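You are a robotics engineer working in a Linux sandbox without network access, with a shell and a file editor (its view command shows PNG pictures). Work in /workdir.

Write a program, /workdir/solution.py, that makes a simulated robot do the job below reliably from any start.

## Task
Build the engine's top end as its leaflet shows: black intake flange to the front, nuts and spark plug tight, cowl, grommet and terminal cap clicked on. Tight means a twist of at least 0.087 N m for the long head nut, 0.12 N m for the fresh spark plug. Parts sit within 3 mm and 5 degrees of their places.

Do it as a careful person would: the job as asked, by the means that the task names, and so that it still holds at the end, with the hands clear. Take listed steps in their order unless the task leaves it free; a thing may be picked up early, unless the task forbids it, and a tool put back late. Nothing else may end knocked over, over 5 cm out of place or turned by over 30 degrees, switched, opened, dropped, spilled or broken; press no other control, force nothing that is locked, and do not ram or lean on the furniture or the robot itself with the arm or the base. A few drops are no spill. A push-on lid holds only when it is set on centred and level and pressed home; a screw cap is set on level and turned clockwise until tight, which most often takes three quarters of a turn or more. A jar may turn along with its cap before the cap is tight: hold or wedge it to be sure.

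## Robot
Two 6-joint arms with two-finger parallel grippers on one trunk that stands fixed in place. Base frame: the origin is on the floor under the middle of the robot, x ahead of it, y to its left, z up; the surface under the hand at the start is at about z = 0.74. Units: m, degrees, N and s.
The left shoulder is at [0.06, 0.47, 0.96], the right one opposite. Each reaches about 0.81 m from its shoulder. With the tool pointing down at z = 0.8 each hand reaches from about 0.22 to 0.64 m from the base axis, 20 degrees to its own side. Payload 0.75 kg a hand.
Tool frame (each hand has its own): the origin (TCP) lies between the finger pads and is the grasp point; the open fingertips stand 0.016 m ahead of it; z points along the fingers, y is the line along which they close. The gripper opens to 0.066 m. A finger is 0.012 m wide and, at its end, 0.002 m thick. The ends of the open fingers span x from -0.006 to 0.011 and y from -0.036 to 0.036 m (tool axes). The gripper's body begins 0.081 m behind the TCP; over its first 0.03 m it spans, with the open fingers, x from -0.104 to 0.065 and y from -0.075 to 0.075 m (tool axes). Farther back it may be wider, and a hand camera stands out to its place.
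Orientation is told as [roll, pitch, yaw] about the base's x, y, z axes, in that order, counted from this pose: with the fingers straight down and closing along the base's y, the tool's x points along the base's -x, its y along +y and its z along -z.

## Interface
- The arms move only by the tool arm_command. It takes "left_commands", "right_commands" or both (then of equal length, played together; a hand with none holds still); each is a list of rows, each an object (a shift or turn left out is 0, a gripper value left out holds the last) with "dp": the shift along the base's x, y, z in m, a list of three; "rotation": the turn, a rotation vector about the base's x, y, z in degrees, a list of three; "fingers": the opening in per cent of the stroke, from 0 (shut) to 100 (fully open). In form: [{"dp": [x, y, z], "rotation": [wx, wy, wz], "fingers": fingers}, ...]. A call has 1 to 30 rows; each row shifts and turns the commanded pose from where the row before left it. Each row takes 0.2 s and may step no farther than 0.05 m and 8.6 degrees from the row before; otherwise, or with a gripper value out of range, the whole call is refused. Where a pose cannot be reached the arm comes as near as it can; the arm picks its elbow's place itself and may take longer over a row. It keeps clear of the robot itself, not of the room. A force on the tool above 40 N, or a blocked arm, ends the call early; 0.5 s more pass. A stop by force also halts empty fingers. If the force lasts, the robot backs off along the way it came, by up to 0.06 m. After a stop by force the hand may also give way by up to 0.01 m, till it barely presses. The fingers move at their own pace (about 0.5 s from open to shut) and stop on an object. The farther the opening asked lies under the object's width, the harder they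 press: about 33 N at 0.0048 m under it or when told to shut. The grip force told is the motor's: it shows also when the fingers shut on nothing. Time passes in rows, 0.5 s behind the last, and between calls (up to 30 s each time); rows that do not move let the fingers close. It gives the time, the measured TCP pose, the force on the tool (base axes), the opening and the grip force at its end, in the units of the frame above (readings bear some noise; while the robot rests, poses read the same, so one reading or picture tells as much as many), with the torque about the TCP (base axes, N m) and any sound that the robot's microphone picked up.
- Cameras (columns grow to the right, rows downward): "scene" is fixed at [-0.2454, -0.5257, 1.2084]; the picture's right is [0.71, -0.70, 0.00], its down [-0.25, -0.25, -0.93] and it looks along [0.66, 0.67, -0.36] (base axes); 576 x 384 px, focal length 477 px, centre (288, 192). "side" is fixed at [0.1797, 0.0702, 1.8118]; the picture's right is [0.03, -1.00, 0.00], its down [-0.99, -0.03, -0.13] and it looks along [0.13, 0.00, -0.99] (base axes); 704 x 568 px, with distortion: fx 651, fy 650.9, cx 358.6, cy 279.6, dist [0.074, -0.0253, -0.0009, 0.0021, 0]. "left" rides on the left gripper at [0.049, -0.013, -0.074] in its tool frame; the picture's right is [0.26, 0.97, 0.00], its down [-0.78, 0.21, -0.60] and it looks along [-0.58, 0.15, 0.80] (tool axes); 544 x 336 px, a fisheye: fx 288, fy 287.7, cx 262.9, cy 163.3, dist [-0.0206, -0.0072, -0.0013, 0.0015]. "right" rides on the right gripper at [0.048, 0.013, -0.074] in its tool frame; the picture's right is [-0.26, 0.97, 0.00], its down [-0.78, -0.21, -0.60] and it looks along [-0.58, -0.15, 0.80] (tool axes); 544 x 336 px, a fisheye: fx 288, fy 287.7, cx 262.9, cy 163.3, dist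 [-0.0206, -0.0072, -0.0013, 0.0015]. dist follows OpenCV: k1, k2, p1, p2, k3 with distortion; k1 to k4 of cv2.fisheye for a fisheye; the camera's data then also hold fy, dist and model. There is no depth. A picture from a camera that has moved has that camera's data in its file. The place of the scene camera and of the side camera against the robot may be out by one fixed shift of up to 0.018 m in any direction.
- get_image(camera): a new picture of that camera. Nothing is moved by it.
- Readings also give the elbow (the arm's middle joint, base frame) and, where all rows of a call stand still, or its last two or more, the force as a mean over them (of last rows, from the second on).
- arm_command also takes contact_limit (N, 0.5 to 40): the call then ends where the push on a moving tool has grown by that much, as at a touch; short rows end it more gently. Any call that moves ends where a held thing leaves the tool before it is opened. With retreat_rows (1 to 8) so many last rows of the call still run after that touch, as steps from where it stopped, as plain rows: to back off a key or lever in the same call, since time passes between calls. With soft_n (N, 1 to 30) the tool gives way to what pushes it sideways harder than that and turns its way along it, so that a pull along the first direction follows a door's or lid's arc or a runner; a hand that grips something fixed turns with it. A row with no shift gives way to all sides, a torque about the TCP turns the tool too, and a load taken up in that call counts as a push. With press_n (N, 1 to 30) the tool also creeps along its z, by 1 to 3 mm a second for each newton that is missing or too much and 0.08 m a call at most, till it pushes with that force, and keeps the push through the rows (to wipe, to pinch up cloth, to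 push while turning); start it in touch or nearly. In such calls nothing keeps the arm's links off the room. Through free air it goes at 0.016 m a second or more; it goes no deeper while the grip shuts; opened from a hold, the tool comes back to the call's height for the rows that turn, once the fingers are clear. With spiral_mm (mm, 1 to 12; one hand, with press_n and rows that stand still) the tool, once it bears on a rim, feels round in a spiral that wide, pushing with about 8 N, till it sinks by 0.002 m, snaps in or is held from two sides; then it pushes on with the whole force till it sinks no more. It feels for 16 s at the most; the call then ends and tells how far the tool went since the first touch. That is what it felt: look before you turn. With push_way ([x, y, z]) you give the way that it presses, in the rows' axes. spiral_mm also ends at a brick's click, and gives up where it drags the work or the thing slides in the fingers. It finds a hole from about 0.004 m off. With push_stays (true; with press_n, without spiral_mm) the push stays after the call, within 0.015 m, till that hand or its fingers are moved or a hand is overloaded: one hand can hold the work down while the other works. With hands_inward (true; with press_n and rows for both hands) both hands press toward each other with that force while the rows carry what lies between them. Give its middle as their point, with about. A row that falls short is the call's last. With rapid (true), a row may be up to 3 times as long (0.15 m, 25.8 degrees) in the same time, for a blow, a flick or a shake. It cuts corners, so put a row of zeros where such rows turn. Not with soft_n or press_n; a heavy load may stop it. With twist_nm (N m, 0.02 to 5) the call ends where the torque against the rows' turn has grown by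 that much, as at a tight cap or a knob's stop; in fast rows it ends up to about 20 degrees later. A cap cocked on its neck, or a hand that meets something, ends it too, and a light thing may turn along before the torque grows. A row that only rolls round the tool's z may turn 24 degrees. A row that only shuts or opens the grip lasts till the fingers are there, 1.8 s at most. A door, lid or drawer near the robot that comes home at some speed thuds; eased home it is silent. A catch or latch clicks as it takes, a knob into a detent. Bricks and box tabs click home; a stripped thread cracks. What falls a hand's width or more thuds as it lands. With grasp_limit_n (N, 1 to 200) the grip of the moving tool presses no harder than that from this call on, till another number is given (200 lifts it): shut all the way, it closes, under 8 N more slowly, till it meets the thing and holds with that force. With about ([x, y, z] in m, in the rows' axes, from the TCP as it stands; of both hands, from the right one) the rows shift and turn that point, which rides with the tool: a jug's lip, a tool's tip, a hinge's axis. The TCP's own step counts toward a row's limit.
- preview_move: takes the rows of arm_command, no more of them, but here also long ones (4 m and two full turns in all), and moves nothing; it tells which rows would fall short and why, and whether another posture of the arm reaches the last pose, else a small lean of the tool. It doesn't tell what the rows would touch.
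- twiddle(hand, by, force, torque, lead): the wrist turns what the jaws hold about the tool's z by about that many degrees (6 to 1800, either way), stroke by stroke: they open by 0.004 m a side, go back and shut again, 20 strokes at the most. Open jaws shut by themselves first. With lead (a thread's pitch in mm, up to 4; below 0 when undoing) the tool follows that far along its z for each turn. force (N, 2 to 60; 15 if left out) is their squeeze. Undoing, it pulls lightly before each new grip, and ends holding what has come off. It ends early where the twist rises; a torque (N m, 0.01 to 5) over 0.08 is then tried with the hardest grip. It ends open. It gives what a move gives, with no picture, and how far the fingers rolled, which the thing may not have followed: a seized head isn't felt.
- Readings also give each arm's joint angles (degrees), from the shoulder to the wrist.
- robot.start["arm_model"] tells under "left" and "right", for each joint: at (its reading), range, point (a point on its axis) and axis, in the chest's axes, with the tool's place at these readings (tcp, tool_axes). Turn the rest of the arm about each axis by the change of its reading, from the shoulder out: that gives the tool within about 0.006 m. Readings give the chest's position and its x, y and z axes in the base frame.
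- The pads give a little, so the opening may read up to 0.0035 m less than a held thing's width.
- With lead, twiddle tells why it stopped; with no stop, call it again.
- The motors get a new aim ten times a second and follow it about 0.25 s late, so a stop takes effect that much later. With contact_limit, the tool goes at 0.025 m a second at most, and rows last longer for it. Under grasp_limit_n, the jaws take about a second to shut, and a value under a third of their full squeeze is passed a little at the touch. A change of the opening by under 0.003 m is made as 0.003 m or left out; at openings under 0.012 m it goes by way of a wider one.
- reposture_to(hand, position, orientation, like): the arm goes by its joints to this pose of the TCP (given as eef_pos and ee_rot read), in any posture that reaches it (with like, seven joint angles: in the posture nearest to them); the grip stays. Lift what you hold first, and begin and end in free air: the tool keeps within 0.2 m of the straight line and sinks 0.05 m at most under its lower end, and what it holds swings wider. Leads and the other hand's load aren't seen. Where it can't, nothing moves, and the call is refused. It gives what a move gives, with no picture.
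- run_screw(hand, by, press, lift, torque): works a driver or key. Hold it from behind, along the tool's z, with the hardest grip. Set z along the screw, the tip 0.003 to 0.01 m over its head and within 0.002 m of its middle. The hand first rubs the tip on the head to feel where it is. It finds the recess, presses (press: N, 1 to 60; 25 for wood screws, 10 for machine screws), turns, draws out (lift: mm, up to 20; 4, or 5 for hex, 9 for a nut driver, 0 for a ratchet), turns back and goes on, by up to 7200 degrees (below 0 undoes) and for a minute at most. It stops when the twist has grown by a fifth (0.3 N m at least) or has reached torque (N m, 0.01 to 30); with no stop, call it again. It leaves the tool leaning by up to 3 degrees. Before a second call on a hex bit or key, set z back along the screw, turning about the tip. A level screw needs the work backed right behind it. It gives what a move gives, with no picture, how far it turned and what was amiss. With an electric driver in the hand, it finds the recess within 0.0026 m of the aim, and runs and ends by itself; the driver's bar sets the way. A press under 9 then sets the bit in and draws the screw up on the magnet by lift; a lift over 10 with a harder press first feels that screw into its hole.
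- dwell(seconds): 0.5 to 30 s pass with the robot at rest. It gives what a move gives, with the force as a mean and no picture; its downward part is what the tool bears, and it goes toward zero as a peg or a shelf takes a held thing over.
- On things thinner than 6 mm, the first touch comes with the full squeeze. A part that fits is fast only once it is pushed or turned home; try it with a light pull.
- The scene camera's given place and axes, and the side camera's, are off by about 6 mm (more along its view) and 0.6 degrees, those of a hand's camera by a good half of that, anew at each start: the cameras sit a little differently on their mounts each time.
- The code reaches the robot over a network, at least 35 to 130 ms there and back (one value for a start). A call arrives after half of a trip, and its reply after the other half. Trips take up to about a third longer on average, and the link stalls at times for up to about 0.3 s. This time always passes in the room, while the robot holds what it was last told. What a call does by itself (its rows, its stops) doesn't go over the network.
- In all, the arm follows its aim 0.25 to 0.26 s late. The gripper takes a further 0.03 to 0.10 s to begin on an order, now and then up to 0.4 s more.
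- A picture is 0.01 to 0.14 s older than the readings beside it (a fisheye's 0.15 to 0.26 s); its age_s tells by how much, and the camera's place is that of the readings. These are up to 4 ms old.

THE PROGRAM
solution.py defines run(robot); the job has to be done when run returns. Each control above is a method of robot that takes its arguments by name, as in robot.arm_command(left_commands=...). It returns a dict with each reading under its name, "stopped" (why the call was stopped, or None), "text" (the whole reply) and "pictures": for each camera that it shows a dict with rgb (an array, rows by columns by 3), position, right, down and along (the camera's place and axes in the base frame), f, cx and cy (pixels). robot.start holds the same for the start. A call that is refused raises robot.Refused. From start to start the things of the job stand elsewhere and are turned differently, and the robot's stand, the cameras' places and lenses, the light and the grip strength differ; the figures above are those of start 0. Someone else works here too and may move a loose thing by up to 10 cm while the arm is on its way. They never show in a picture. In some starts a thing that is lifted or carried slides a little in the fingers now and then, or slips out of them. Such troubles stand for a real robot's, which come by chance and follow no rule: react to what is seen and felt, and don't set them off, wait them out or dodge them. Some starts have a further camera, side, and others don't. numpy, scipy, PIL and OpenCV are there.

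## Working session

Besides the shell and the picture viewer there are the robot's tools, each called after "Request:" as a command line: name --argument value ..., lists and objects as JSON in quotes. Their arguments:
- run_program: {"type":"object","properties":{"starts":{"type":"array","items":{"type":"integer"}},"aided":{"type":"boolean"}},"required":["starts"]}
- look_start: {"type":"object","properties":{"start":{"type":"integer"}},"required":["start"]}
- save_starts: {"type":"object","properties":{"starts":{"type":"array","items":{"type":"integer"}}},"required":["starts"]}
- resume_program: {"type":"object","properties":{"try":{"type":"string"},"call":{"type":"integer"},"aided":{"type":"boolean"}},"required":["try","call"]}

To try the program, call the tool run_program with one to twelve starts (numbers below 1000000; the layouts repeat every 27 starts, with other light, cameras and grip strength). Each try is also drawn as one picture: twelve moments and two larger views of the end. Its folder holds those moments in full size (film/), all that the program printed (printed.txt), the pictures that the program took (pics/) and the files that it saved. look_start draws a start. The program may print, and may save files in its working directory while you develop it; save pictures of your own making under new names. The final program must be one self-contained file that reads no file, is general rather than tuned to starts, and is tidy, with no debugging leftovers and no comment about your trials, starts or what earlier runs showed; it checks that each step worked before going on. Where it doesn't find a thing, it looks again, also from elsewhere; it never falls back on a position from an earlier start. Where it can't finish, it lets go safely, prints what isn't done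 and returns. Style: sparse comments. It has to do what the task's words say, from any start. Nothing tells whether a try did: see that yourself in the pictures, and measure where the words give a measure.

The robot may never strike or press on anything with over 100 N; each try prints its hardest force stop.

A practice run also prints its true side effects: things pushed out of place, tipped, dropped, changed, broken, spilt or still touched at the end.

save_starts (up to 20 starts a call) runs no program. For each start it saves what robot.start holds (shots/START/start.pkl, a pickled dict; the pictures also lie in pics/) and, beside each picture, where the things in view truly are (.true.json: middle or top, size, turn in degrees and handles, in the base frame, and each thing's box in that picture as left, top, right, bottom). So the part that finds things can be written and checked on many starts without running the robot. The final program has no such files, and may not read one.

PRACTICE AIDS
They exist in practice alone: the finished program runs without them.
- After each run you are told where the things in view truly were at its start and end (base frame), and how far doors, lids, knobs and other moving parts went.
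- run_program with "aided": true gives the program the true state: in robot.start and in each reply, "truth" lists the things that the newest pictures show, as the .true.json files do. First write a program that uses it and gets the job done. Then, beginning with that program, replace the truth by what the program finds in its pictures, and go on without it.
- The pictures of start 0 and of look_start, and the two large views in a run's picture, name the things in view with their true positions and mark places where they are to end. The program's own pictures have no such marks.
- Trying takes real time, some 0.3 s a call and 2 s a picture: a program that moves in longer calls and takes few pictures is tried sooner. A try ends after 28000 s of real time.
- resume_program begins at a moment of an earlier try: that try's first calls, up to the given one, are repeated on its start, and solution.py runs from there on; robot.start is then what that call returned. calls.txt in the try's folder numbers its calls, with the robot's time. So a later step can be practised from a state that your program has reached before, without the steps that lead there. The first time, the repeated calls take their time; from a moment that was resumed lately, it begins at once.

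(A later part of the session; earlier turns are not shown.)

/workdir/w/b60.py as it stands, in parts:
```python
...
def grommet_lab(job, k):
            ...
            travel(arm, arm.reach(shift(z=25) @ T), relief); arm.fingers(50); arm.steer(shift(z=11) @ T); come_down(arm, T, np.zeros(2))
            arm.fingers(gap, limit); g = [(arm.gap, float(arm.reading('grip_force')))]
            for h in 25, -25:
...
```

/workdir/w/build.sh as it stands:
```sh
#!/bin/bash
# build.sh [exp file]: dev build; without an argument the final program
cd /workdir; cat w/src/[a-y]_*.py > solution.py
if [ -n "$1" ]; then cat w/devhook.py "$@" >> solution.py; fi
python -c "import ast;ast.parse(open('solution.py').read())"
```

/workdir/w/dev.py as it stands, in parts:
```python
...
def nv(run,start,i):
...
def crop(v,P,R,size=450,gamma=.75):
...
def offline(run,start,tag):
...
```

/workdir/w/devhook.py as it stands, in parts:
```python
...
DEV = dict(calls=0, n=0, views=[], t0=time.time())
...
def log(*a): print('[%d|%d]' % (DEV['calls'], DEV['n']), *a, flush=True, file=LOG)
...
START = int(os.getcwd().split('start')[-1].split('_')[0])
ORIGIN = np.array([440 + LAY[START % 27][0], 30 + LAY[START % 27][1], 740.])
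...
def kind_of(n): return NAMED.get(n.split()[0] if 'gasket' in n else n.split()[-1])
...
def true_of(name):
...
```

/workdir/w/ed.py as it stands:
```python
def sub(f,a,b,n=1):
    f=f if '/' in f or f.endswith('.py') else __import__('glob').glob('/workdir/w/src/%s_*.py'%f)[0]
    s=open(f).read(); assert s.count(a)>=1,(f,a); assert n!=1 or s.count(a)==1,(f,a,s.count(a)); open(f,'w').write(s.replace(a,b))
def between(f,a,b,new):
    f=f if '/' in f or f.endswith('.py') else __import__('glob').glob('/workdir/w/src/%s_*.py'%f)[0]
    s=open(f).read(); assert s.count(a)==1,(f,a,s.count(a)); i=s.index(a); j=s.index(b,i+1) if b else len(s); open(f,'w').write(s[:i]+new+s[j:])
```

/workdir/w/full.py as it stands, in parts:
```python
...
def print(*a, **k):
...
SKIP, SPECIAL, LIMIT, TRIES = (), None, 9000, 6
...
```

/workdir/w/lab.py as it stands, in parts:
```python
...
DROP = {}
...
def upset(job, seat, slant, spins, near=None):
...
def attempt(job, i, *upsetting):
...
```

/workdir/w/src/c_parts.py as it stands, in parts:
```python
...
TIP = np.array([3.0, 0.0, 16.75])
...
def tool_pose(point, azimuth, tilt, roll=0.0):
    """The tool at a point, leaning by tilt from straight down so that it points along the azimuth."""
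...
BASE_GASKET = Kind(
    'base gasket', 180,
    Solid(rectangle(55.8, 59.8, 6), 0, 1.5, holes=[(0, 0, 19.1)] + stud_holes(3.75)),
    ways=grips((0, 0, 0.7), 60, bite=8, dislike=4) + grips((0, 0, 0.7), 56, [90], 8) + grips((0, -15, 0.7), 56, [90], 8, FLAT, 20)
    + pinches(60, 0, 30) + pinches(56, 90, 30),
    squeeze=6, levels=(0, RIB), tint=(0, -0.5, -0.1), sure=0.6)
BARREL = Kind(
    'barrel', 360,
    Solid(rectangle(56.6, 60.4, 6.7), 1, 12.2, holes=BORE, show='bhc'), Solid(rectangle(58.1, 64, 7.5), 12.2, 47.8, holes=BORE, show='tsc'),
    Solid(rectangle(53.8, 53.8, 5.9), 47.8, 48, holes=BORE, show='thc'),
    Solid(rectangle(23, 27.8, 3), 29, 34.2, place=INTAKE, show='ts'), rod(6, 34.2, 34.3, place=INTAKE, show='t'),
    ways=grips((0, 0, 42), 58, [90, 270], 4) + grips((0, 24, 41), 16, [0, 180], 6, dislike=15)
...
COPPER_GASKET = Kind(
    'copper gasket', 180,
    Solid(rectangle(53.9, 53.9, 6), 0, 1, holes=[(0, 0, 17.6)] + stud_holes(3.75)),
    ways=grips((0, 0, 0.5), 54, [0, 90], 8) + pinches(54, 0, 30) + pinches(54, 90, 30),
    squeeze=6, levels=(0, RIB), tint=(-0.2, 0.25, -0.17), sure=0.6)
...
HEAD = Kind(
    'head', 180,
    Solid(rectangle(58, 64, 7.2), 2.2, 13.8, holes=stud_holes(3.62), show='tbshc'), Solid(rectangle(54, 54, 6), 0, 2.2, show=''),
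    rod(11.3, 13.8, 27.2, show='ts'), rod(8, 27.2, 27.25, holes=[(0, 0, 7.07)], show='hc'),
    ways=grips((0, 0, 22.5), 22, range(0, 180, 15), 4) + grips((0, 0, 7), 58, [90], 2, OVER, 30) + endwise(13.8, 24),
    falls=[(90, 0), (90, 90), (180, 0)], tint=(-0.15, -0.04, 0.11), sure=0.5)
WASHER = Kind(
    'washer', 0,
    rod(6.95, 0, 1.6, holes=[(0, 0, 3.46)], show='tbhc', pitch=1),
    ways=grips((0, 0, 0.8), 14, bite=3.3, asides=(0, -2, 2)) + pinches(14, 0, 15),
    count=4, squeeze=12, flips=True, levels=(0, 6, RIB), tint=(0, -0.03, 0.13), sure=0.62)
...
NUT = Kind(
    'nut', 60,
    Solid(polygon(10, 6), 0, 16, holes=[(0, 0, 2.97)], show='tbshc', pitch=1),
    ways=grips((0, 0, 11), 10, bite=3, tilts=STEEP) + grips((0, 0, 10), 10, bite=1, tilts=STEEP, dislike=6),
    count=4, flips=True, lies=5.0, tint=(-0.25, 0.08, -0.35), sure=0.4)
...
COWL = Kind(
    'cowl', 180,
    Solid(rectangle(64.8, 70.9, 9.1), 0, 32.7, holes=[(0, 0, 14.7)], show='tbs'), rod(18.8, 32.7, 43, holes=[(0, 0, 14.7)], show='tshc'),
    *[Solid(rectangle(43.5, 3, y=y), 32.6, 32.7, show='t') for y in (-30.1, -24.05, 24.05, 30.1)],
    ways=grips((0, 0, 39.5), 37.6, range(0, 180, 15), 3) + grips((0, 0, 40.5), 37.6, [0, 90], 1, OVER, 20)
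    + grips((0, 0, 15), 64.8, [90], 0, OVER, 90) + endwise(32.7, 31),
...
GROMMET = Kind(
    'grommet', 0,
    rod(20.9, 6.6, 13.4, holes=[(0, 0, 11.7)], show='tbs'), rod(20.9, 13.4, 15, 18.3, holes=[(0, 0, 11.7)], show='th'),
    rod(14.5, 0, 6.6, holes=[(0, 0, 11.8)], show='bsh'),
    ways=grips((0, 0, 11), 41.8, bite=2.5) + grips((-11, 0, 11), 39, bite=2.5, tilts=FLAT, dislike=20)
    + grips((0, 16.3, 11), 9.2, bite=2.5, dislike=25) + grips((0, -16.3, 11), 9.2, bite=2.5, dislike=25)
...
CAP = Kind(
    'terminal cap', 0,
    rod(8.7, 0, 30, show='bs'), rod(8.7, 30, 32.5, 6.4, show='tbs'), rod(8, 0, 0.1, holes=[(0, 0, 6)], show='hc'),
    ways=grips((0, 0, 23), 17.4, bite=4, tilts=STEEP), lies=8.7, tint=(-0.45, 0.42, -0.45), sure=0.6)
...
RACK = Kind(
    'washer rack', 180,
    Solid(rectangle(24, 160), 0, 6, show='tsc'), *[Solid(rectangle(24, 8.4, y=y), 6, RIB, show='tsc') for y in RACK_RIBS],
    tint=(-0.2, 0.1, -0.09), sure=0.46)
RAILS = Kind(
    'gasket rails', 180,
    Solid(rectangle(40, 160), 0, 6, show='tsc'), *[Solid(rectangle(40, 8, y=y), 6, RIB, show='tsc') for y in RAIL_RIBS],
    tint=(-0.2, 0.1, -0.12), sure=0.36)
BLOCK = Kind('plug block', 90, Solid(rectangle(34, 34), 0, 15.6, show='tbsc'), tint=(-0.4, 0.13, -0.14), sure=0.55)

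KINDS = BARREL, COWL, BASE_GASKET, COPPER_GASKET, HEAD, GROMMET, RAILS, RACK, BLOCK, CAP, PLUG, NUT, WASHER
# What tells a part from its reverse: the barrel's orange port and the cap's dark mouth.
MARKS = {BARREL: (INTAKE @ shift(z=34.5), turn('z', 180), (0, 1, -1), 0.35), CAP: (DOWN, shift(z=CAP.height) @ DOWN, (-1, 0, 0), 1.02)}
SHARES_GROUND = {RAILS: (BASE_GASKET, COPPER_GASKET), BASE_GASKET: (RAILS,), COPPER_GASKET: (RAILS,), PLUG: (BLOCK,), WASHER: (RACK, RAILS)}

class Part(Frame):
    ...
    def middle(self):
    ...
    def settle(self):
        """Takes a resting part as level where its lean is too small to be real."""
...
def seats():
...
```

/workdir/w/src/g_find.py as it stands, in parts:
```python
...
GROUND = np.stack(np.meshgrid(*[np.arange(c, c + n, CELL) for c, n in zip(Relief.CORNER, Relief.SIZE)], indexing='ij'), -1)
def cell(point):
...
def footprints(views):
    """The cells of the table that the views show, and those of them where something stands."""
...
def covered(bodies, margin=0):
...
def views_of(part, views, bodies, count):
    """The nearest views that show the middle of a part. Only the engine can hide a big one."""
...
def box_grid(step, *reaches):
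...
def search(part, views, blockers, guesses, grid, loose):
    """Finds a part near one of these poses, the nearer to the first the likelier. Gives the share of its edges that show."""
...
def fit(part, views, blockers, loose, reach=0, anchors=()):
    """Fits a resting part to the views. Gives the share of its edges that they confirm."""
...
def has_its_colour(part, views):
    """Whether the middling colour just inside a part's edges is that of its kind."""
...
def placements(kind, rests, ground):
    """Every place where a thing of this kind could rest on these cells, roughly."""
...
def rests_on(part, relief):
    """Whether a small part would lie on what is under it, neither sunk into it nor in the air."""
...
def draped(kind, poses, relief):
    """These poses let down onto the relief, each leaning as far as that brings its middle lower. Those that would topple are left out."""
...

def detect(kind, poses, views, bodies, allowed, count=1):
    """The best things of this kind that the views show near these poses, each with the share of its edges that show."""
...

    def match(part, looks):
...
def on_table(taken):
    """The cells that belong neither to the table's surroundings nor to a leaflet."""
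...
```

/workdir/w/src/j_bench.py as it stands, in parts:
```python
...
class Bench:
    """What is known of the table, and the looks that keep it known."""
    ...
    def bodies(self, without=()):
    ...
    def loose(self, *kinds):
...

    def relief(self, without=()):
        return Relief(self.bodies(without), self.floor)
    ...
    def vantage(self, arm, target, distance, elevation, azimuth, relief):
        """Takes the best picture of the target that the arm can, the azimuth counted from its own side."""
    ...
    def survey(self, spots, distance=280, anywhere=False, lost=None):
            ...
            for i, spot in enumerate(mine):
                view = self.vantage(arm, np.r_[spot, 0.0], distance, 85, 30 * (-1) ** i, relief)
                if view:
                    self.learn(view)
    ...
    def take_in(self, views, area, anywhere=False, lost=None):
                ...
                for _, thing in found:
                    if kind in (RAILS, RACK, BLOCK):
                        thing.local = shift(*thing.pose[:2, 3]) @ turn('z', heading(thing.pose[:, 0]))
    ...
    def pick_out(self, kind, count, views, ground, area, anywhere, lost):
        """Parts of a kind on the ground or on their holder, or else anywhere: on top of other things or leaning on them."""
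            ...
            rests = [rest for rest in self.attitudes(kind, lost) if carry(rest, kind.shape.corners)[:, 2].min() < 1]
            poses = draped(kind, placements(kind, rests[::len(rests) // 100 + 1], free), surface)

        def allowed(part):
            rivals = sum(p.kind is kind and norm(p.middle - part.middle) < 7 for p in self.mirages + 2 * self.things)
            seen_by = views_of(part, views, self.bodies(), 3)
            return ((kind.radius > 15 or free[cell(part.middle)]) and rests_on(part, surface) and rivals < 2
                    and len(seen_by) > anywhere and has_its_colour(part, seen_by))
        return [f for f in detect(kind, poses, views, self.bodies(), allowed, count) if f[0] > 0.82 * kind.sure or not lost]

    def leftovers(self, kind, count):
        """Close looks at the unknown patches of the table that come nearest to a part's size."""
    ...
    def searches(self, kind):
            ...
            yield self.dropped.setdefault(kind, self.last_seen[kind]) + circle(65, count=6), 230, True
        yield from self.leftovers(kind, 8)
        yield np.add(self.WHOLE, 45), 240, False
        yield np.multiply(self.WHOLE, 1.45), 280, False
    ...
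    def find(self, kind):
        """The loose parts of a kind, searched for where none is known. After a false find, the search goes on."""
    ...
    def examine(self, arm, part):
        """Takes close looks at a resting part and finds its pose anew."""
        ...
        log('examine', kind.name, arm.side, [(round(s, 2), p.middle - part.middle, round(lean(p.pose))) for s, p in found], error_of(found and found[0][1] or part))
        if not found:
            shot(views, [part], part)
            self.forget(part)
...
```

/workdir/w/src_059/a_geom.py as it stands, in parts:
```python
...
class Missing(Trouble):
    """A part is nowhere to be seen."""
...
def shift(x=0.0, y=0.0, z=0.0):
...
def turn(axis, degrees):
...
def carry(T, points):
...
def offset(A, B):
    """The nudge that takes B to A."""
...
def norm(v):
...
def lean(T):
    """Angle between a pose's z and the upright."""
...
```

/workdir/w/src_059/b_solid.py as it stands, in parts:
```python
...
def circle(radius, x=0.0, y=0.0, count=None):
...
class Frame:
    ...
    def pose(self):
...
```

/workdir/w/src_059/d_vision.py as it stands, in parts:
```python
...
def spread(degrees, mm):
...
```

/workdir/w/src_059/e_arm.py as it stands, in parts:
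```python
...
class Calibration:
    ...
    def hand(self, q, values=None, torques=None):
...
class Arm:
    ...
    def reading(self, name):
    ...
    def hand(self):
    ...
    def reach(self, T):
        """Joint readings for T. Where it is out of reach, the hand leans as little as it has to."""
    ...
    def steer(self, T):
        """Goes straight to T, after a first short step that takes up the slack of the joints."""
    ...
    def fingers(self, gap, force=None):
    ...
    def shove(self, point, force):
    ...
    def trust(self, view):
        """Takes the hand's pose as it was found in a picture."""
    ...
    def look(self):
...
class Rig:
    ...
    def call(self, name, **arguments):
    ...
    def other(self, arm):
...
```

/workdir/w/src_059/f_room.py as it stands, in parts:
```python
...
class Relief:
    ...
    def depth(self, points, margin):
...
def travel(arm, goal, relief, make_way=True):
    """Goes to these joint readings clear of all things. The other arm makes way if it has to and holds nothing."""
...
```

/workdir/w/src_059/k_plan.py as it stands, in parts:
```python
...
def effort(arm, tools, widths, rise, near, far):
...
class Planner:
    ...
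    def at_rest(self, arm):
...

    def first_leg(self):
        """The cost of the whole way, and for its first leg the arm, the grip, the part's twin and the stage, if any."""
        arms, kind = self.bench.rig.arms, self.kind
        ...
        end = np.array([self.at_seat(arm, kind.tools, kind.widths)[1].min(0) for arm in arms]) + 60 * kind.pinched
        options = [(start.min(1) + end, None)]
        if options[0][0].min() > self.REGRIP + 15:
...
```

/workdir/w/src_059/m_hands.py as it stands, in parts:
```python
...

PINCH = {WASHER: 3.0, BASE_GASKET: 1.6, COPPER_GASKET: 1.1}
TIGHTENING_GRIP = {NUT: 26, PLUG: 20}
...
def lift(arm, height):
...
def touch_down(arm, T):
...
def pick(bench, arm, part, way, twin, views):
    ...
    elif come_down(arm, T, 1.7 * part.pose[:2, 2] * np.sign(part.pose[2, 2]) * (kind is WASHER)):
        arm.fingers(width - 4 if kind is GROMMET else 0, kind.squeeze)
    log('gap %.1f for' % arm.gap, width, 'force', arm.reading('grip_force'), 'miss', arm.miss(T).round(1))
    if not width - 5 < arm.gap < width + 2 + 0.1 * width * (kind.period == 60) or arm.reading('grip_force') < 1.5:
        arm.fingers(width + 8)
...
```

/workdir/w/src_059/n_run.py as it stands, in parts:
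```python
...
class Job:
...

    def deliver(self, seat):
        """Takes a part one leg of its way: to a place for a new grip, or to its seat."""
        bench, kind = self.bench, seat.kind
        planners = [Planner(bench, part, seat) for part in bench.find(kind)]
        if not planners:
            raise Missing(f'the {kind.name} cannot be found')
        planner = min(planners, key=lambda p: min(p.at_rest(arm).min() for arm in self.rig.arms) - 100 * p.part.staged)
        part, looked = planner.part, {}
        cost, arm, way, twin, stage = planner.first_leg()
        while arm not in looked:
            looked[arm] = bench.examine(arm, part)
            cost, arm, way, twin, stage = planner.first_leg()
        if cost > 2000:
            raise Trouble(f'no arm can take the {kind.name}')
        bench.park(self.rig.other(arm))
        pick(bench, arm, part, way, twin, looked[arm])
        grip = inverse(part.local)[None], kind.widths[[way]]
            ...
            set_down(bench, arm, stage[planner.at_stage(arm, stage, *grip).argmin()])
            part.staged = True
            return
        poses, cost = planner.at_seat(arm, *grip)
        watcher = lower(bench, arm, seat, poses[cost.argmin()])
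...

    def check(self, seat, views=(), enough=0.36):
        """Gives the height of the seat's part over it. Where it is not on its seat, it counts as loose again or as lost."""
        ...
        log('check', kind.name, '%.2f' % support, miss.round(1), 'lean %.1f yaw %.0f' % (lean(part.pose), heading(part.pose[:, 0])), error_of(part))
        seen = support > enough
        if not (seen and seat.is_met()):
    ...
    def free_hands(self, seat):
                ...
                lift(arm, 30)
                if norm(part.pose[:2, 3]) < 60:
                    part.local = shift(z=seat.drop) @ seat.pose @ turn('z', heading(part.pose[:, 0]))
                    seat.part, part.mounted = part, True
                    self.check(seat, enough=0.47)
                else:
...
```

View /workdir/w/m.png

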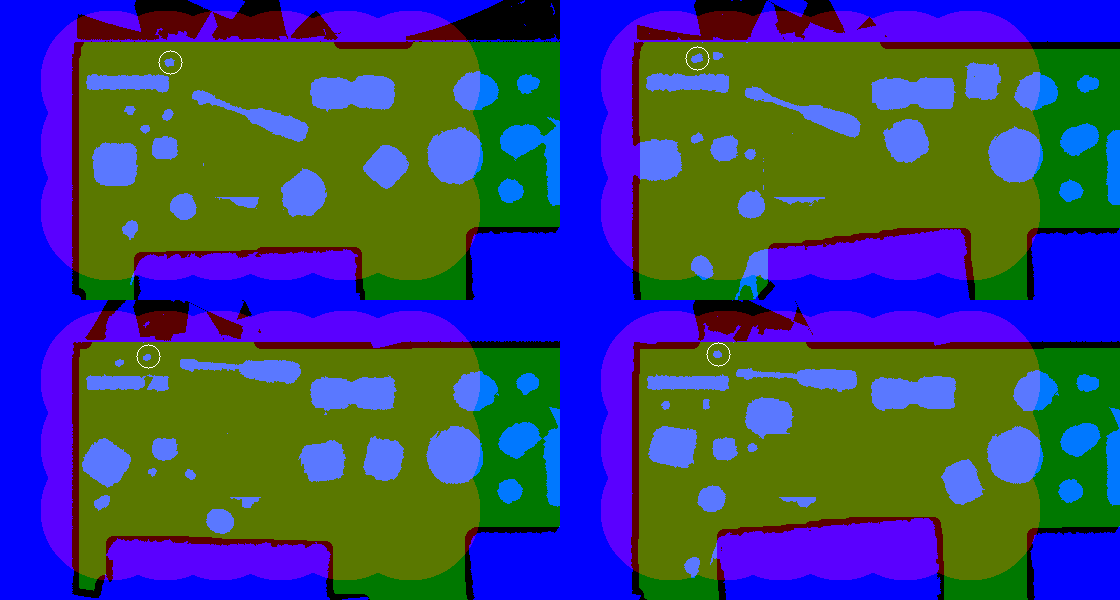

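```bash
cd /workdir; cat > w/v9.py <<'E'
import sys; sys.argv.append('x')
exec(open('w/v8.py').read())
ims=[]
for run,start in (56,277),(56,279),(57,301),(58,346):
    b,V=views_for(run,start)
    T={tuple(t['centre']):t for v in V for t in v.r['truth'] if kind_of(t['name']) is NUT}
    b.things=[p for p in b.things if p.kind not in (NUT,WASHER)]
    seen,taken=footprints(V); area=np.min([norm(GROUND-s) for s in b.WHOLE],0)<140; unknown=np.where(seen,taken,True)&~covered([b.engine],6); ot=on_table(unknown)
    f=b.pick_out(NUT,4,V,taken&area&ot,area,False,False)
    print(run,start,[(round(s,2),p.middle.round(),round(lean(p.pose))) for s,p in f]); print('   ',[(np.array(t['centre'])*1e3-ORIGIN).round() for t in T.values()])
E
python w/v9.py
```

```text
56 277 [(np.float64(0.67), array([ -92., -144.,    5.]), 90), (np.float64(0.57), array([-197., -140.,    8.]), 1), (np.float64(0.5), array([ -64., -189.,    8.]), 2), (np.float64(0.47), array([-94.,  33.,   4.]), 93)]
    [array([ -91., -145.,    5.]), array([-196., -140.,    8.]), array([-101., -218.,    8.]), array([ -64., -188.,    8.])]
56 279 [(np.float64(0.73), array([ -45., -206.,    5.]), 88), (np.float64(0.68), array([-204., -206.,    5.]), 89), (np.float64(0.54), array([-14., -99.,   8.]), 1), (np.float64(0.4), array([-101.,   20.,    4.]), 92)]
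    [array([-14., -99.,   8.]), array([-210., -165.,    8.]), array([-204., -206.,    5.]), array([ -44., -206.,    5.])]
57 301 [(np.float64(0.63), array([  28., -100.,    5.]), 90), (np.float64(0.52), array([  22., -175.,    8.]), 3), (np.float64(0.46), array([-196., -241.,    8.]), 3)]
    [array([  28., -100.,    5.]), array([  22., -175.,    8.]), array([-196., -241.,    8.]), array([-207., -184.,    8.])]
58 346 [(np.float64(0.73), array([-112., -268.,    8.]), 1), (np.float64(0.7), array([-113., -188.,    5.]), 91), (np.float64(0.67), array([-26., -95.,   8.]), 1)]
    [array([-26., -95.,   8.]), array([-113., -188.,    5.]), array([-212., -164.,    8.]), array([-112., -268.,    8.])]
```

```bash
cd /workdir; cat > w/ex.py <<'E'
import glob,re,collections,numpy as np
R=collections.defaultdict(list); M=collections.defaultdict(list)
for f in sorted(glob.glob('runs/0[56]*/log.txt')):
    if int(f[5:8])<55: continue
    for l in open(f):
        m=re.search(r'\] examine (.*) (left|right) \[\(np.float64\(([.\d]+)\), array\(.*?\), (\d+)\)\] (.*)',l)
        if m:
            e=re.search(r'err\[(.*?)\]',m[5]); ok=e and np.linalg.norm(np.array(e[1].split(),float))<7
            (R if ok else M)[m[1]].append((float(m[3]),int(m[4]),f[5:8]+'/'+f.split('start')[1][:3]))
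for k in R: print(k,len(R[k]),sorted(R[k])[:6],'\n   false',sorted(M[k])[::-1][:10])
E
python w/ex.py
```

```text
base gasket 43 [(0.88, 16, '058/346'), (0.93, 1, '056/279'), (0.93, 1, '056/295'), (0.93, 1, '058/346'), (0.93, 1, '059/530'), (0.93, 14, '057/299')] 
   false []
barrel 87 [(0.73, 0, '059/530'), (0.77, 0, '060/564'), (0.77, 1, '056/277'), (0.8, 1, '056/287'), (0.82, 0, '057/301'), (0.83, 0, '059/508')] 
   false []
copper gasket 86 [(0.89, 0, '056/279'), (0.91, 0, '059/522'), (0.92, 0, '056/277'), (0.92, 0, '056/279'), (0.92, 15, '060/544'), (0.93, 0, '059/520')] 
   false [(1.0, 0, '060/544'), (1.0, 0, '060/544'), (1.0, 0, '060/544')]
head 61 [(0.57, 90, '058/325'), (0.68, 90, '058/338'), (0.71, 1, '058/338'), (0.74, 1, '059/530'), (0.74, 1, '060/546'), (0.75, 1, '056/275')] 
   false [(0.66, 90, '058/338')]
washer 277 [(0.56, 50, '056/277'), (0.59, 45, '060/546'), (0.6, 49, '059/510'), (0.61, 47, '060/561'), (0.63, 1, '060/561'), (0.65, 40, '057/297')] 
   false [(0.91, 4, '058/328'), (0.89, 2, '058/336'), (0.82, 2, '058/336')]
nut 221 [(0.65, 1, '059/530'), (0.65, 90, '058/344'), (0.66, 1, '058/344'), (0.66, 1, '060/564'), (0.67, 90, '060/564'), (0.7, 1, '056/287')] 
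   false [(0.87, 90, '060/542'), (0.85, 90, '060/542'), (0.85, 88, '060/542'), (0.84, 90, '060/542'), (0.84, 89, '060/542'), (0.82, 91, '060/542'), (0.82, 90, '060/542'), (0.82, 89, '060/542'), (0.81, 89, '060/542'), (0.8, 90, '060/542')]
spark plug 58 [(0.56, 0, '057/311'), (0.59, 0, '058/344'), (0.6, 0, '057/301'), (0.6, 77, '058/344'), (0.61, 0, '057/310'), (0.61, 0, '057/313')] 
   false []
cowl 49 [(0.76, 90, '058/324'), (0.78, 0, '059/530'), (0.78, 90, '058/338'), (0.8, 0, '056/279'), (0.8, 0, '056/287'), (0.8, 0, '056/287')] 
   false [(0.73, 90, '058/338')]
grommet 209 [(0.73, 90, '058/334'), (0.84, 1, '059/510'), (0.85, 0, '060/541'), (0.86, 0, '058/324'), (0.86, 0, '058/334'), (0.86, 0, '060/541')] 
   false [(0.79, 179, '058/324')]
terminal cap 51 [(0.69, 91, '056/279'), (0.7, 87, '059/515'), (0.71, 90, '056/294'), (0.71, 90, '058/342'), (0.71, 90, '059/522'), (0.74, 87, '056/272')] 
   false [(0.85, 1, '058/336'), (0.83, 90, '058/336')]
```

```bash
cd /workdir; cp -r w/src w/src_060; cat > w/e11.py <<'E'
from ed import *
sub('g','''def detect(kind''','''def perched(kind, poses, relief):
    """These poses raised to each height that the relief has round them."""
    for T in poses:
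        around = carry(T, [0, 0, kind.height / 2]) * [1, 1, 0] + box_grid(2, 6, 6, 0).reshape(-1, 1, 3)
        heights, counts = np.unique(relief.depth(around, 0).round(), return_counts=True)
        yield from (shift(z=z) @ T for z in heights[counts > 5])


def detect(kind''')
sub('j','''            poses = draped(kind, placements(kind, rests[::len(rests) // 100 + 1], free), surface)
''','''            poses = list(placements(kind, rests[::len(rests) // 100 + 1], free))
            poses = [*draped(kind, poses, surface), *perched(kind, poses * (kind.radius < 15), surface)]
''')
sub('j','''                view = self.vantage(arm, np.r_[spot, 0.0], distance, 85, 30 * (-1) ** i, relief)
''','''                height = relief.depth(np.r_[spot, 0.0][None], 0) if anywhere and norm(spot) < 30 else 0.0
                view = self.vantage(arm, np.r_[spot, height], distance, 85, 30 * (-1) ** i, relief)
''')
sub('j','''        yield from self.leftovers(kind, 8)
''','''            yield circle(24, count=4), 150, True
        yield from self.leftovers(kind, 8)
''')
E
cd w; python e11.py; cd ..; cat > w/v10.py <<'E'
exec(open('w/dev.py').read())
cv2.setNumThreads(1)
rows=[]
for s,tag,n0,kind,P,D in (549,'s613',127,NUT,(-1,-63,14),(19,18)),(557,'s1037',207,WASHER,(-14,-175,1),(-28,-130)),(553,'s836',156,WASHER,(-22,-4,145),(-20,20)):
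    b=offline(60,s,tag); V=[nv(60,s,i) for i in range(n0,n0+6)]; P=np.array(P,float)
    for v in V: v.hand.local=getattr(b.rig,v.side).calibration.hand(v.q)
    area=np.min([norm(GROUND - spot) for spot in D+circle(65,count=6)], 0) < 115; b.dropped[kind]=D; t=time.time()
    b.take_in(V,area,True,kind); print(s,'%.0fs'%(time.time()-t),[(p.kind.name,p.middle.round()) for p in b.things if norm(p.middle-P)<50],[(v.n,round(norm(v.eye-P))) for v in views_of(Part(WASHER,shift(*P)),V,b.bodies(),4)])
    rows.append(np.concatenate([crop(v,P,40,220)[0] for v in V],1))
cv2.imwrite('w/m.png',np.concatenate(rows))
E
python w/v10.py
```

```text
found nut []
549 13s [] [(131, 213)]
found washer []
557 3s [('plug block', array([ -26., -150.,    8.])), ('spark plug', array([ -35., -179.,   10.]))] [(209, 221), (212, 223), (208, 236), (211, 241)]
found washer []
553 2s [('barrel', array([ -0.,  -0., 106.])), ('head', array([  0.,  -0., 143.])), ('washer', array([ 20.,  20., 145.])), ('washer', array([-20., -20., 145.]))] [(160, 140)]
```

View /workdir/w/m.png

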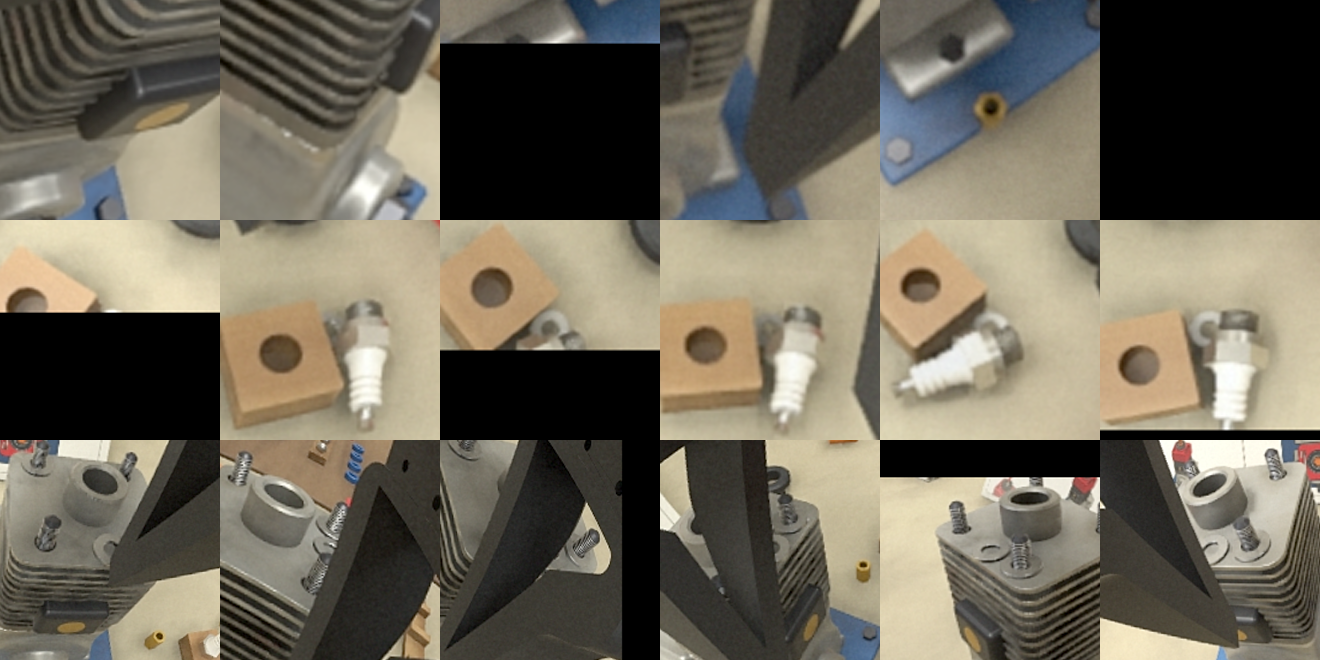

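```bash
cd /workdir/w; cat > e12.py <<'E'
from ed import *
sub('j','''            seen_by = views_of(part, views, self.bodies(), 3)
            return ((kind.radius > 15 or free[cell(part.middle)]) and rests_on(part, surface) and rivals < 2
                    and len(seen_by) > anywhere and has_its_colour(part, seen_by))
''','''            return ((kind.radius > 15 or free[cell(part.middle)]) and rests_on(part, surface) and rivals < 2
                    and has_its_colour(part, views_of(part, views, self.bodies(), 3)))
''')
sub('j','''        if not found:
            shot''','''        if not found or kind is NUT and found[0][0] < 0.56:  # the nut driver's fluted handle comes near a nut
            shot''')
sub('k','''    def first_leg(self):
        """The cost of the whole way, and for its first leg the arm, the grip, the part's twin and the stage, if any."""''','''    def first_leg(self, aside):
        """The cost of the whole way, and for its first leg the arm, the grip, the part's twin and the stage, if any.

        A part that is to be put aside has to go to a stage.
        """''')
sub('k','''options = [(start.min(1) + end, None)]''','''options = [(start.min(1) + end + (np.inf if aside else 0), None)]''')
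between('n','''    def deliver(''','''        if cost > 2000''','''    def deliver(self, seat):
        planners = [Planner(self.bench, part, seat) for part in self.bench.find(seat.kind)]
        if not planners:
            raise Missing(f'the {seat.kind.name} cannot be found')
        self.convey(min(planners, key=lambda p: min(p.at_rest(arm).min() for arm in self.rig.arms) - 100 * p.part.staged))

    def convey(self, planner, aside=False):
        """Takes a part one leg of its way: to a place for a new grip, or to its seat. A part that hems it in is put aside first."""
        bench, part, kind, seat, looked = self.bench, planner.part, planner.kind, planner.seat, {}
        cost, arm, way, twin, stage = planner.first_leg(aside)
        while arm not in looked:
            looked[arm] = bench.examine(arm, part)
            cost, arm, way, twin, stage = planner.first_leg(aside)
        if not aside and planner.at_rest(arm).min() > 300 and (other := bench.next_to(part)):
            return self.convey(Planner(bench, other, next(s for s in self.seats if s.kind is other.kind and not s.done)), True)
''')
sub('j','''    def relief(self, without=()):''','''    def next_to(self, part):
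        """The nearest loose part that stands close to this one and has not been moved yet."""
        gaps = {p: norm((p.middle - part.middle)[:2]) - p.kind.radius - part.kind.radius
                for p in self.loose(*set(KINDS) - set(HOLDERS)) if p is not part and not p.staged}
        return min(gaps, key=gaps.get) if min(gaps.values(), default=99) < 15 else None

    def relief(self, without=()):''')
sub('j','if kind in (RAILS, RACK, BLOCK):','if kind in HOLDERS:')
sub('c','''KINDS = BARREL, COWL, BASE_GASKET, COPPER_GASKET, HEAD, GROMMET, RAILS, RACK, BLOCK, CAP''','''HOLDERS = RAILS, RACK, BLOCK
KINDS = BARREL, COWL, BASE_GASKET, COPPER_GASKET, HEAD, GROMMET, *HOLDERS, CAP''')
sub('n','''            part.staged = True
            return
''','''            part.staged = True
            return None
''') if 0 else None
sub('n','''            return self.convey(Planner(bench, other, next(s for s in self.seats if s.kind is other.kind and not s.done)), True)
''','''            self.convey(Planner(bench, other, next(s for s in self.seats if s.kind is other.kind and not s.done)), aside=True)
            return
''')
sub('n','def check(self, seat, views=(), enough=0.36):','def check(self, seat, views=(), fell=False):')
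sub('n','seen = support > enough','seen = support > 0.47 and has_its_colour(part, views) if fell else support > 0.36')
sub('n','self.check(seat, enough=0.47)','self.check(seat, fell=True)')
sub('n','if norm(part.pose[:2, 3]) < 60:','if norm(part.pose[:2, 3]) < 60 and part.kind is seat.kind:')
sub('m','COPPER_GASKET: 1.1}','COPPER_GASKET: 1.8}')
sub('m','arm.fingers(width - 4 if kind is GROMMET else 0, kind.squeeze)','arm.fingers(width - 5.5 if kind is GROMMET else 0, kind.squeeze)')
sub('m','if not width - 5 < arm.gap <','if not width - (8 if kind is GROMMET else 5) < arm.gap <')
E
python e12.py; cd ..; python w/lint.py; grep -h GRIP runs/060_*/log.txt | sed -E 's/.*GRIP //; s/\(array//' | sort | awk '{k=$1" "$2; if(n[k]++<4) print}' | cut -c1-130
cat > w/v11.py <<'E'
exec(open('w/dev.py').read())
import re,collections
R=collections.defaultdict(list); S=seats()
for f in sorted(glob.glob('runs/05[679]*/log.txt')):
    run,start=int(f[5:8]),int(f.split('start')[1][:3]); seat=None
    for l in open(f):
        m=re.search(r'=== deliver (\d+)',l)
        if m: seat=S[int(m[1])]
        m=re.match(r'\[\d+\|(\d+)\] check (.*?) [.\d]+ \[(.*?)\] lean (\S+) yaw (\S+)',l)
        if m and seat.kind.name==m[2] and float(m[4])<10:
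            V=[nv(run,start,int(m[1])-i) for i in (1,2)]; p=Part(seat.kind,shift(*np.array(m[3].split(),float))@seat.pose@turn('z',float(m[5])))
            if len(R[m[2]])<45: R[m[2]].append(bool(has_its_colour(p,V)))
print({k:(sum(v),len(v)) for k,v in R.items()})
E
python w/v11.py; grep -n "check copper" runs/060_start541/log.txt | head -2
```

```text
unused: ['TRACE', 'run', 'shots']
unused local shot {'ims', 'P'}
unused local secure {'seat'}
unused local grommet_lab {'views'}
0 3 12 [[34.4, 4.7], [34.4, 4.9], [34.7, 4.8]] [([  60., -111.,   32.]), -89.0, 0)]
0 3 12 [[34.8, 3.5], [34.8, 3.4], [34.8, 3.3]] [([ 122., -109.,   37.]), -89.0, 0)]
0 3 12 [[34.8, 4.4], [34.8, 3.9], [34.8, 4.4]] [([  76., -113.,   32.]), -73.0, 0)]
0 3 12 [[35.0, 4.2], [35.0, 3.8], [35.0, 3.7]] [([  83., -127.,   34.]), -100.0, 0)]
0 4 12 [[34.5, 4.1], [34.5, 3.6], [34.5, 4.3]] [([  68., -135.,   34.]), -97.0, 0)]
0 4 12 [[35.6, 2.6], [35.6, 2.6], [35.6, 2.9]] [([ 116., -114.,   34.]), -94.0, 0)]
0 4 12 [[36.7, 2.6], [36.7, 2.5], [36.7, 2.4]] [([ 100., -113.,   32.]), -76.0, 0)]
0 4 12 [[37.0, 9.7], [34.4, 5.1], [34.4, 5.2]] [([  70., -118.,   35.]), -91.0, 0)]
0 6 12 [[33.0, 5.1], [33.0, 5.3], [33.0, 5.1]] [([ 116., -112.,   33.]), -92.0, 0)]
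0 6 12 [[33.9, 5.8], [33.9, 5.2], [33.9, 5.4]] [([  99., -119.,   32.]), -75.0, 0)]
0 6 12 [[34.1, 3.0], [33.7, 5.1], [33.7, 5.9]] [([  78., -129.,   33.]), -95.0, 0)]
0 6 12 [[35.0, 8.5], [33.9, 5.4], [34.2, 5.4]] [([  72., -121.,   32.]), -90.0, 0)]
34.8 4 12 [[35.2, 6.2], [0.0, 0.0], [34.3, 4.5], [35.6, 3.0]] [([  87., -125.,    8.]), -100.0, 0)]
34.8 4 12 [[36.4, 2.4], [36.4, 2.9], [36.4, 3.3]] [([  71., -124.,   33.]), -90.0, 1)]
34.8 4 12 [[36.4, 2.8], [36.4, 2.6], [36.4, 2.8]] [([  59., -116.,   31.]), -90.0, 0)]
34.8 4 12 [[36.5, 2.6], [36.5, 2.9], [36.5, 2.6]] [([ 117., -115.,   32.]), -75.0, 1)]
35.8 10 12 [[35.4, 3.6], [35.4, 3.3], [35.4, 4.0]] [([  92., -121.,   34.]), -91.0, 0)]
35.8 10 12 [[36.1, 3.0], [36.1, 2.7], [36.1, 3.2]] [([  68., -116.,   34.]), -91.0, 0)]
35.8 10 12 [[36.5, 3.2], [36.5, 3.2], [36.5, 3.1]] [([  89., -113.,   32.]), -77.0, 0)]
35.8 10 12 [[36.5, 3.7], [36.5, 3.4], [36.5, 3.6]] [([ 122., -114.,   32.]), -78.0, 1)]
35.8 5 12 [[35.0, 2.5], [36.5, 2.9], [36.5, 2.9]] [([ 112., -117.,   31.]), -72.0, 0)]
35.8 5 12 [[36.1, 3.2], [36.1, 3.6], [36.1, 3.4]] [([  71., -123.,   34.]), -91.0, 1)]
35.8 5 12 [[36.1, 3.5], [36.1, 3.3], [36.1, 2.9]] [([  84., -124.,   31.]), -99.0, 0)]
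35.8 5 12 [[36.3, 2.7], [36.3, 3.3], [36.3, 3.3]] [([ 122., -112.,   31.]), -88.0, 0)]
36.3 200 12 [[35.2, 3.8], [35.2, 4.2], [35.2, 3.4]] [([  94., -112.,   39.]), -75.0, 1)]
36.3 200 12 [[35.4, 3.4], [35.4, 3.6], [35.4, 4.1]] [([119., -41.,  35.]), -76.0, 1)]
36.3 200 12 [[35.9, 2.9], [35.9, 3.4], [35.9, 3.5]] [([ 106., -118.,   36.]), -93.0, 1)]
36.3 200 12 [[36.7, 2.9], [36.7, 2.5], [37.0, 2.8]] [([  67., -117.,   33.]), -90.0, 1)]
37.8 10 12 [[37.4, 2.3], [37.4, 2.6], [37.4, 3.2]] [([ 120., -114.,   33.]), -77.0, 1)]
37.8 10 12 [[37.6, 1.2], [37.6, 1.8], [37.6, 1.5]] [([  93., -121.,   35.]), -92.0, 0)]
37.8 10 12 [[37.6, 2.4], [37.6, 1.8], [37.7, 1.4]] [([118., -42.,  34.]), -76.0, 1)]
37.8 10 12 [[37.8, 1.8], [37.5, 1.8], [37.8, 1.8]] [([  70., -125.,   33.]), -90.0, 0)]
{'base gasket': (26, 36), 'barrel': (36, 36), 'copper gasket': (35, 36), 'head': (36, 36), 'washer': (44, 45), 'nut': (13, 45), 'spark plug': (45, 45), 'cowl': (44, 45), 'grommet': (25, 45), 'terminal cap': (25, 45)}
44:[313|69] check copper gasket 0.63 [ 0.5 -0.4 -0.4] lean 0.5 yaw 179 TRUE[-27.  24. 122.] err[ 27.5 -24.4   8. ] yaw -23 tilt 49
```

```bash
cd /workdir; for k in "base gasket" "copper gasket"; do grep -h "check $k" runs/05[5-9]*/log.txt | awk '{print $5}' | sort | tr '\n' ' '; echo; done
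```

```text
0.51 0.57 0.62 0.62 0.63 0.63 0.64 0.65 0.65 0.65 0.66 0.67 0.68 0.68 0.69 0.69 0.69 0.70 0.70 0.70 0.71 0.71 0.72 0.72 0.73 0.73 0.74 0.74 0.74 0.75 0.75 0.75 0.75 0.77 0.79 0.79 0.82 
0.55 0.55 0.60 0.63 0.65 0.65 0.65 0.66 0.66 0.66 0.66 0.66 0.67 0.67 0.67 0.67 0.69 0.70 0.70 0.70 0.70 0.70 0.72 0.73 0.73 0.74 0.75 0.75 0.75 0.76 0.76 0.77 0.77 0.77 0.79 0.80 
```

```bash
cd /workdir/w; cat > e13.py <<'E'
from ed import *
sub('n','def check(self, seat, views=(), fell=False):','def check(self, seat, views=(), enough=0.36):')
sub('n','seen = support > 0.47 and has_its_colour(part, views) if fell else support > 0.36','seen = support > enough')
sub('n','self.check(seat, fell=True)','self.check(seat, enough=0.47)')
sub('n','if norm(part.pose[:2, 3]) < 60 and part.kind is seat.kind:','if part.kind is seat.kind and norm(part.pose[:2, 3]) < (4 if part.kind in GASKETS else 60):')
sub('c','HOLDERS = RAILS, RACK, BLOCK\n','GASKETS, HOLDERS = (BASE_GASKET, COPPER_GASKET), (RAILS, RACK, BLOCK)\n')
sub('c','{RAILS: (BASE_GASKET, COPPER_GASKET),','{RAILS: GASKETS,')
E
python e13.py; cat > b61.py <<'E'

LIMIT = 2300; TRIES = 9
_loose = Bench.loose
Bench.loose = lambda self, *kinds: [p for p in _loose(self, *kinds) if not getattr(p, 'veiled', 0)]
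def copper_lab(job, k):
    bench, seat = job.bench, job.seats[2]; kind = seat.kind
    arm, part = upset(job, seat, 0, (0,), (-60, 130)); arm = job.rig.left
    V = [(0, 1.8, 2, 0), (0, 1.8, 1, 4), (12, 1.8, 2, 6), (0, 2.4, 3, 6), (0, -1.2, 2.5, 0), (12, 1.8, 1.3, 0), (0, -1.2, 4, -2), (0, 1.8, 2, 10)]
    for j in range(30):
        if time.time() - DEV['t0'] > LIMIT: break
        tilt, squeeze, limit, press = V[(j + 3 * k) % 8]; width = 54
        try:
            part = bench.find(kind)[0]; views = bench.examine(arm, part); relief = bench.relief(); pl = Planner(bench, part, seat)
            tools = np.array([turn('z', a) @ tool_pose((-3.7 * (tilt == 0), 0, 0.4), 0, tilt) @ shift(*-TIP - [4.7, 0, 0]) for a in range(0, 360, 90)])
            grasp = tools[effort(arm, part.pose @ tools, np.full(4, width), 40, pl.clear, pl.clear).argmin()]
            travel(arm, arm.reach(shift(z=30) @ part.pose @ grasp), relief)
            view = arm.look(); fit(part, views + [view], [], spread(2, 1.5)); part.settle(); arm.trust(view); T = part.pose @ grasp
            arm.fingers(width + 5.5); arm.steer(shift(z=11) @ T); touch_down(arm, T)
            if press > 0: arm.shove(TIP, [0, 0, -press])
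            f = arm.reading('force'); d = offset(arm.hand, T); G = lambda: [arm.gap, float(arm.reading('grip_force'))]
            arm.fingers(width - squeeze, 200); g = G()
            if press < 0: arm.shove(TIP, [0, 0, -press])
            arm.fingers(0, limit); g += G(); arm.rig.call('dwell', seconds=1.0); g += G()
            try: lift(arm, 12)
            except Trouble: pass
            arm.rig.call('dwell', seconds=2.0); shot([arm.look()], [], part)
            log('PINCH', tilt, squeeze, limit, press, 'F', f[2].round(), d[[0, 1, 2, 5]].round(1), np.round(g + G(), 1), 'z', [t[0][2] for t in true_of('copper')])
            if arm.gap > 50: lift(arm, -11)
            arm.fingers(width + 9, 200); lift(arm, 30)
        except Trouble as trouble: log('TROUBLE', trouble)
def hem(job, kind, i, gap):
    bench, seat = job.bench, job.seats[i]; part = bench.find(seat.kind)[0]; pl = Planner(bench, part, seat); best = []; K = seat.kind
    for target in _loose(bench, kind):
        relief = bench.relief([part]); poses = []
        for a in range(0, 360, 30):
            for r in np.arange(10, 70, 1.):
                T = shift(*target.middle[:2]) @ turn('z', a) @ shift(r)
                if relief.depth(carry(T, K.shape.edges[:, :3]) * [1, 1, 0] + [0, 0, .5], gap) == 0 and r > 0.7 * K.radius:
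                    if r < 0.8 * K.radius + 14: poses.append(T)
                    break
        for arm in job.rig.arms if poses else ():
            P = (np.array(poses)[:, None] @ K.turns[::len(K.turns) // 8 + 1]).reshape(-1, 4, 4)
            c = pl.at_stage(arm, P, K.tools, K.widths) + pl.at_rest(arm).min(0) - 30 * (lean(target.pose) > 45)
            j, way = np.unravel_index(c.argmin(), c.shape); best.append((c.min(), arm, way, P[j], target))
    c, arm, way, goal, target = min(best, key=lambda b: b[0]); log('=== hem', K.name, c, goal[:3, 3].round(), target.middle.round())
    views = bench.examine(arm, part); twin = K.twins[pl.at_rest(arm)[:, way].argmin()]
    pick(bench, arm, part, way, twin, views); set_down(bench, arm, goal); bench.examine(arm, part)
    return target
def SPECIAL(job):
    k = [567, 568, 571, 573, 579, 580, 584, 588, 569, 576, 587, 591].index(START); bench = job.bench
    if k < 4: return copper_lab(job, k)
    for i, seat in enumerate(job.seats[1:12], 1):
        d = 1.5 if i < 3 else 2.5; seat.z -= d; seat.pose[2, 3] -= d; seat.drop += d * (i > 3)
    attempt(job, 1); attempt(job, 3)
    for j in range(4):
        seat = job.seats[(4 if k < 7 else 8) + j]; rest = _loose(bench, seat.kind); target = None
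        if k >= 9 and j % 2 == 0:
            for p in rest: p.veiled = False
            try: target = hem(job, NUT, (13, 14)[j // 2], 3)
            except Exception: log('TROUBLE hem', traceback.format_exc()[-300:])
        for p in rest: p.veiled = p is not (target or min(rest, key=lambda p: -p.foot if k < 7 else min(lean(p.pose), 180 - lean(p.pose))))
        if not target: DROP[seat.kind] = [(30, 55, 42, 70, 35)[(j + 2 * k) % 5]]
        attempt(job, job.seats.index(seat))
E
./build.sh w/full.py w/lab.py w/b61.py; cd ..; python w/lint.py; ls w/resume.txt
```

```text
unused: ['TRACE', 'run', 'shots']
unused local shot {'ims', 'P'}
unused local secure {'seat'}
ls: cannot access 'w/resume.txt': No such file or directory
```

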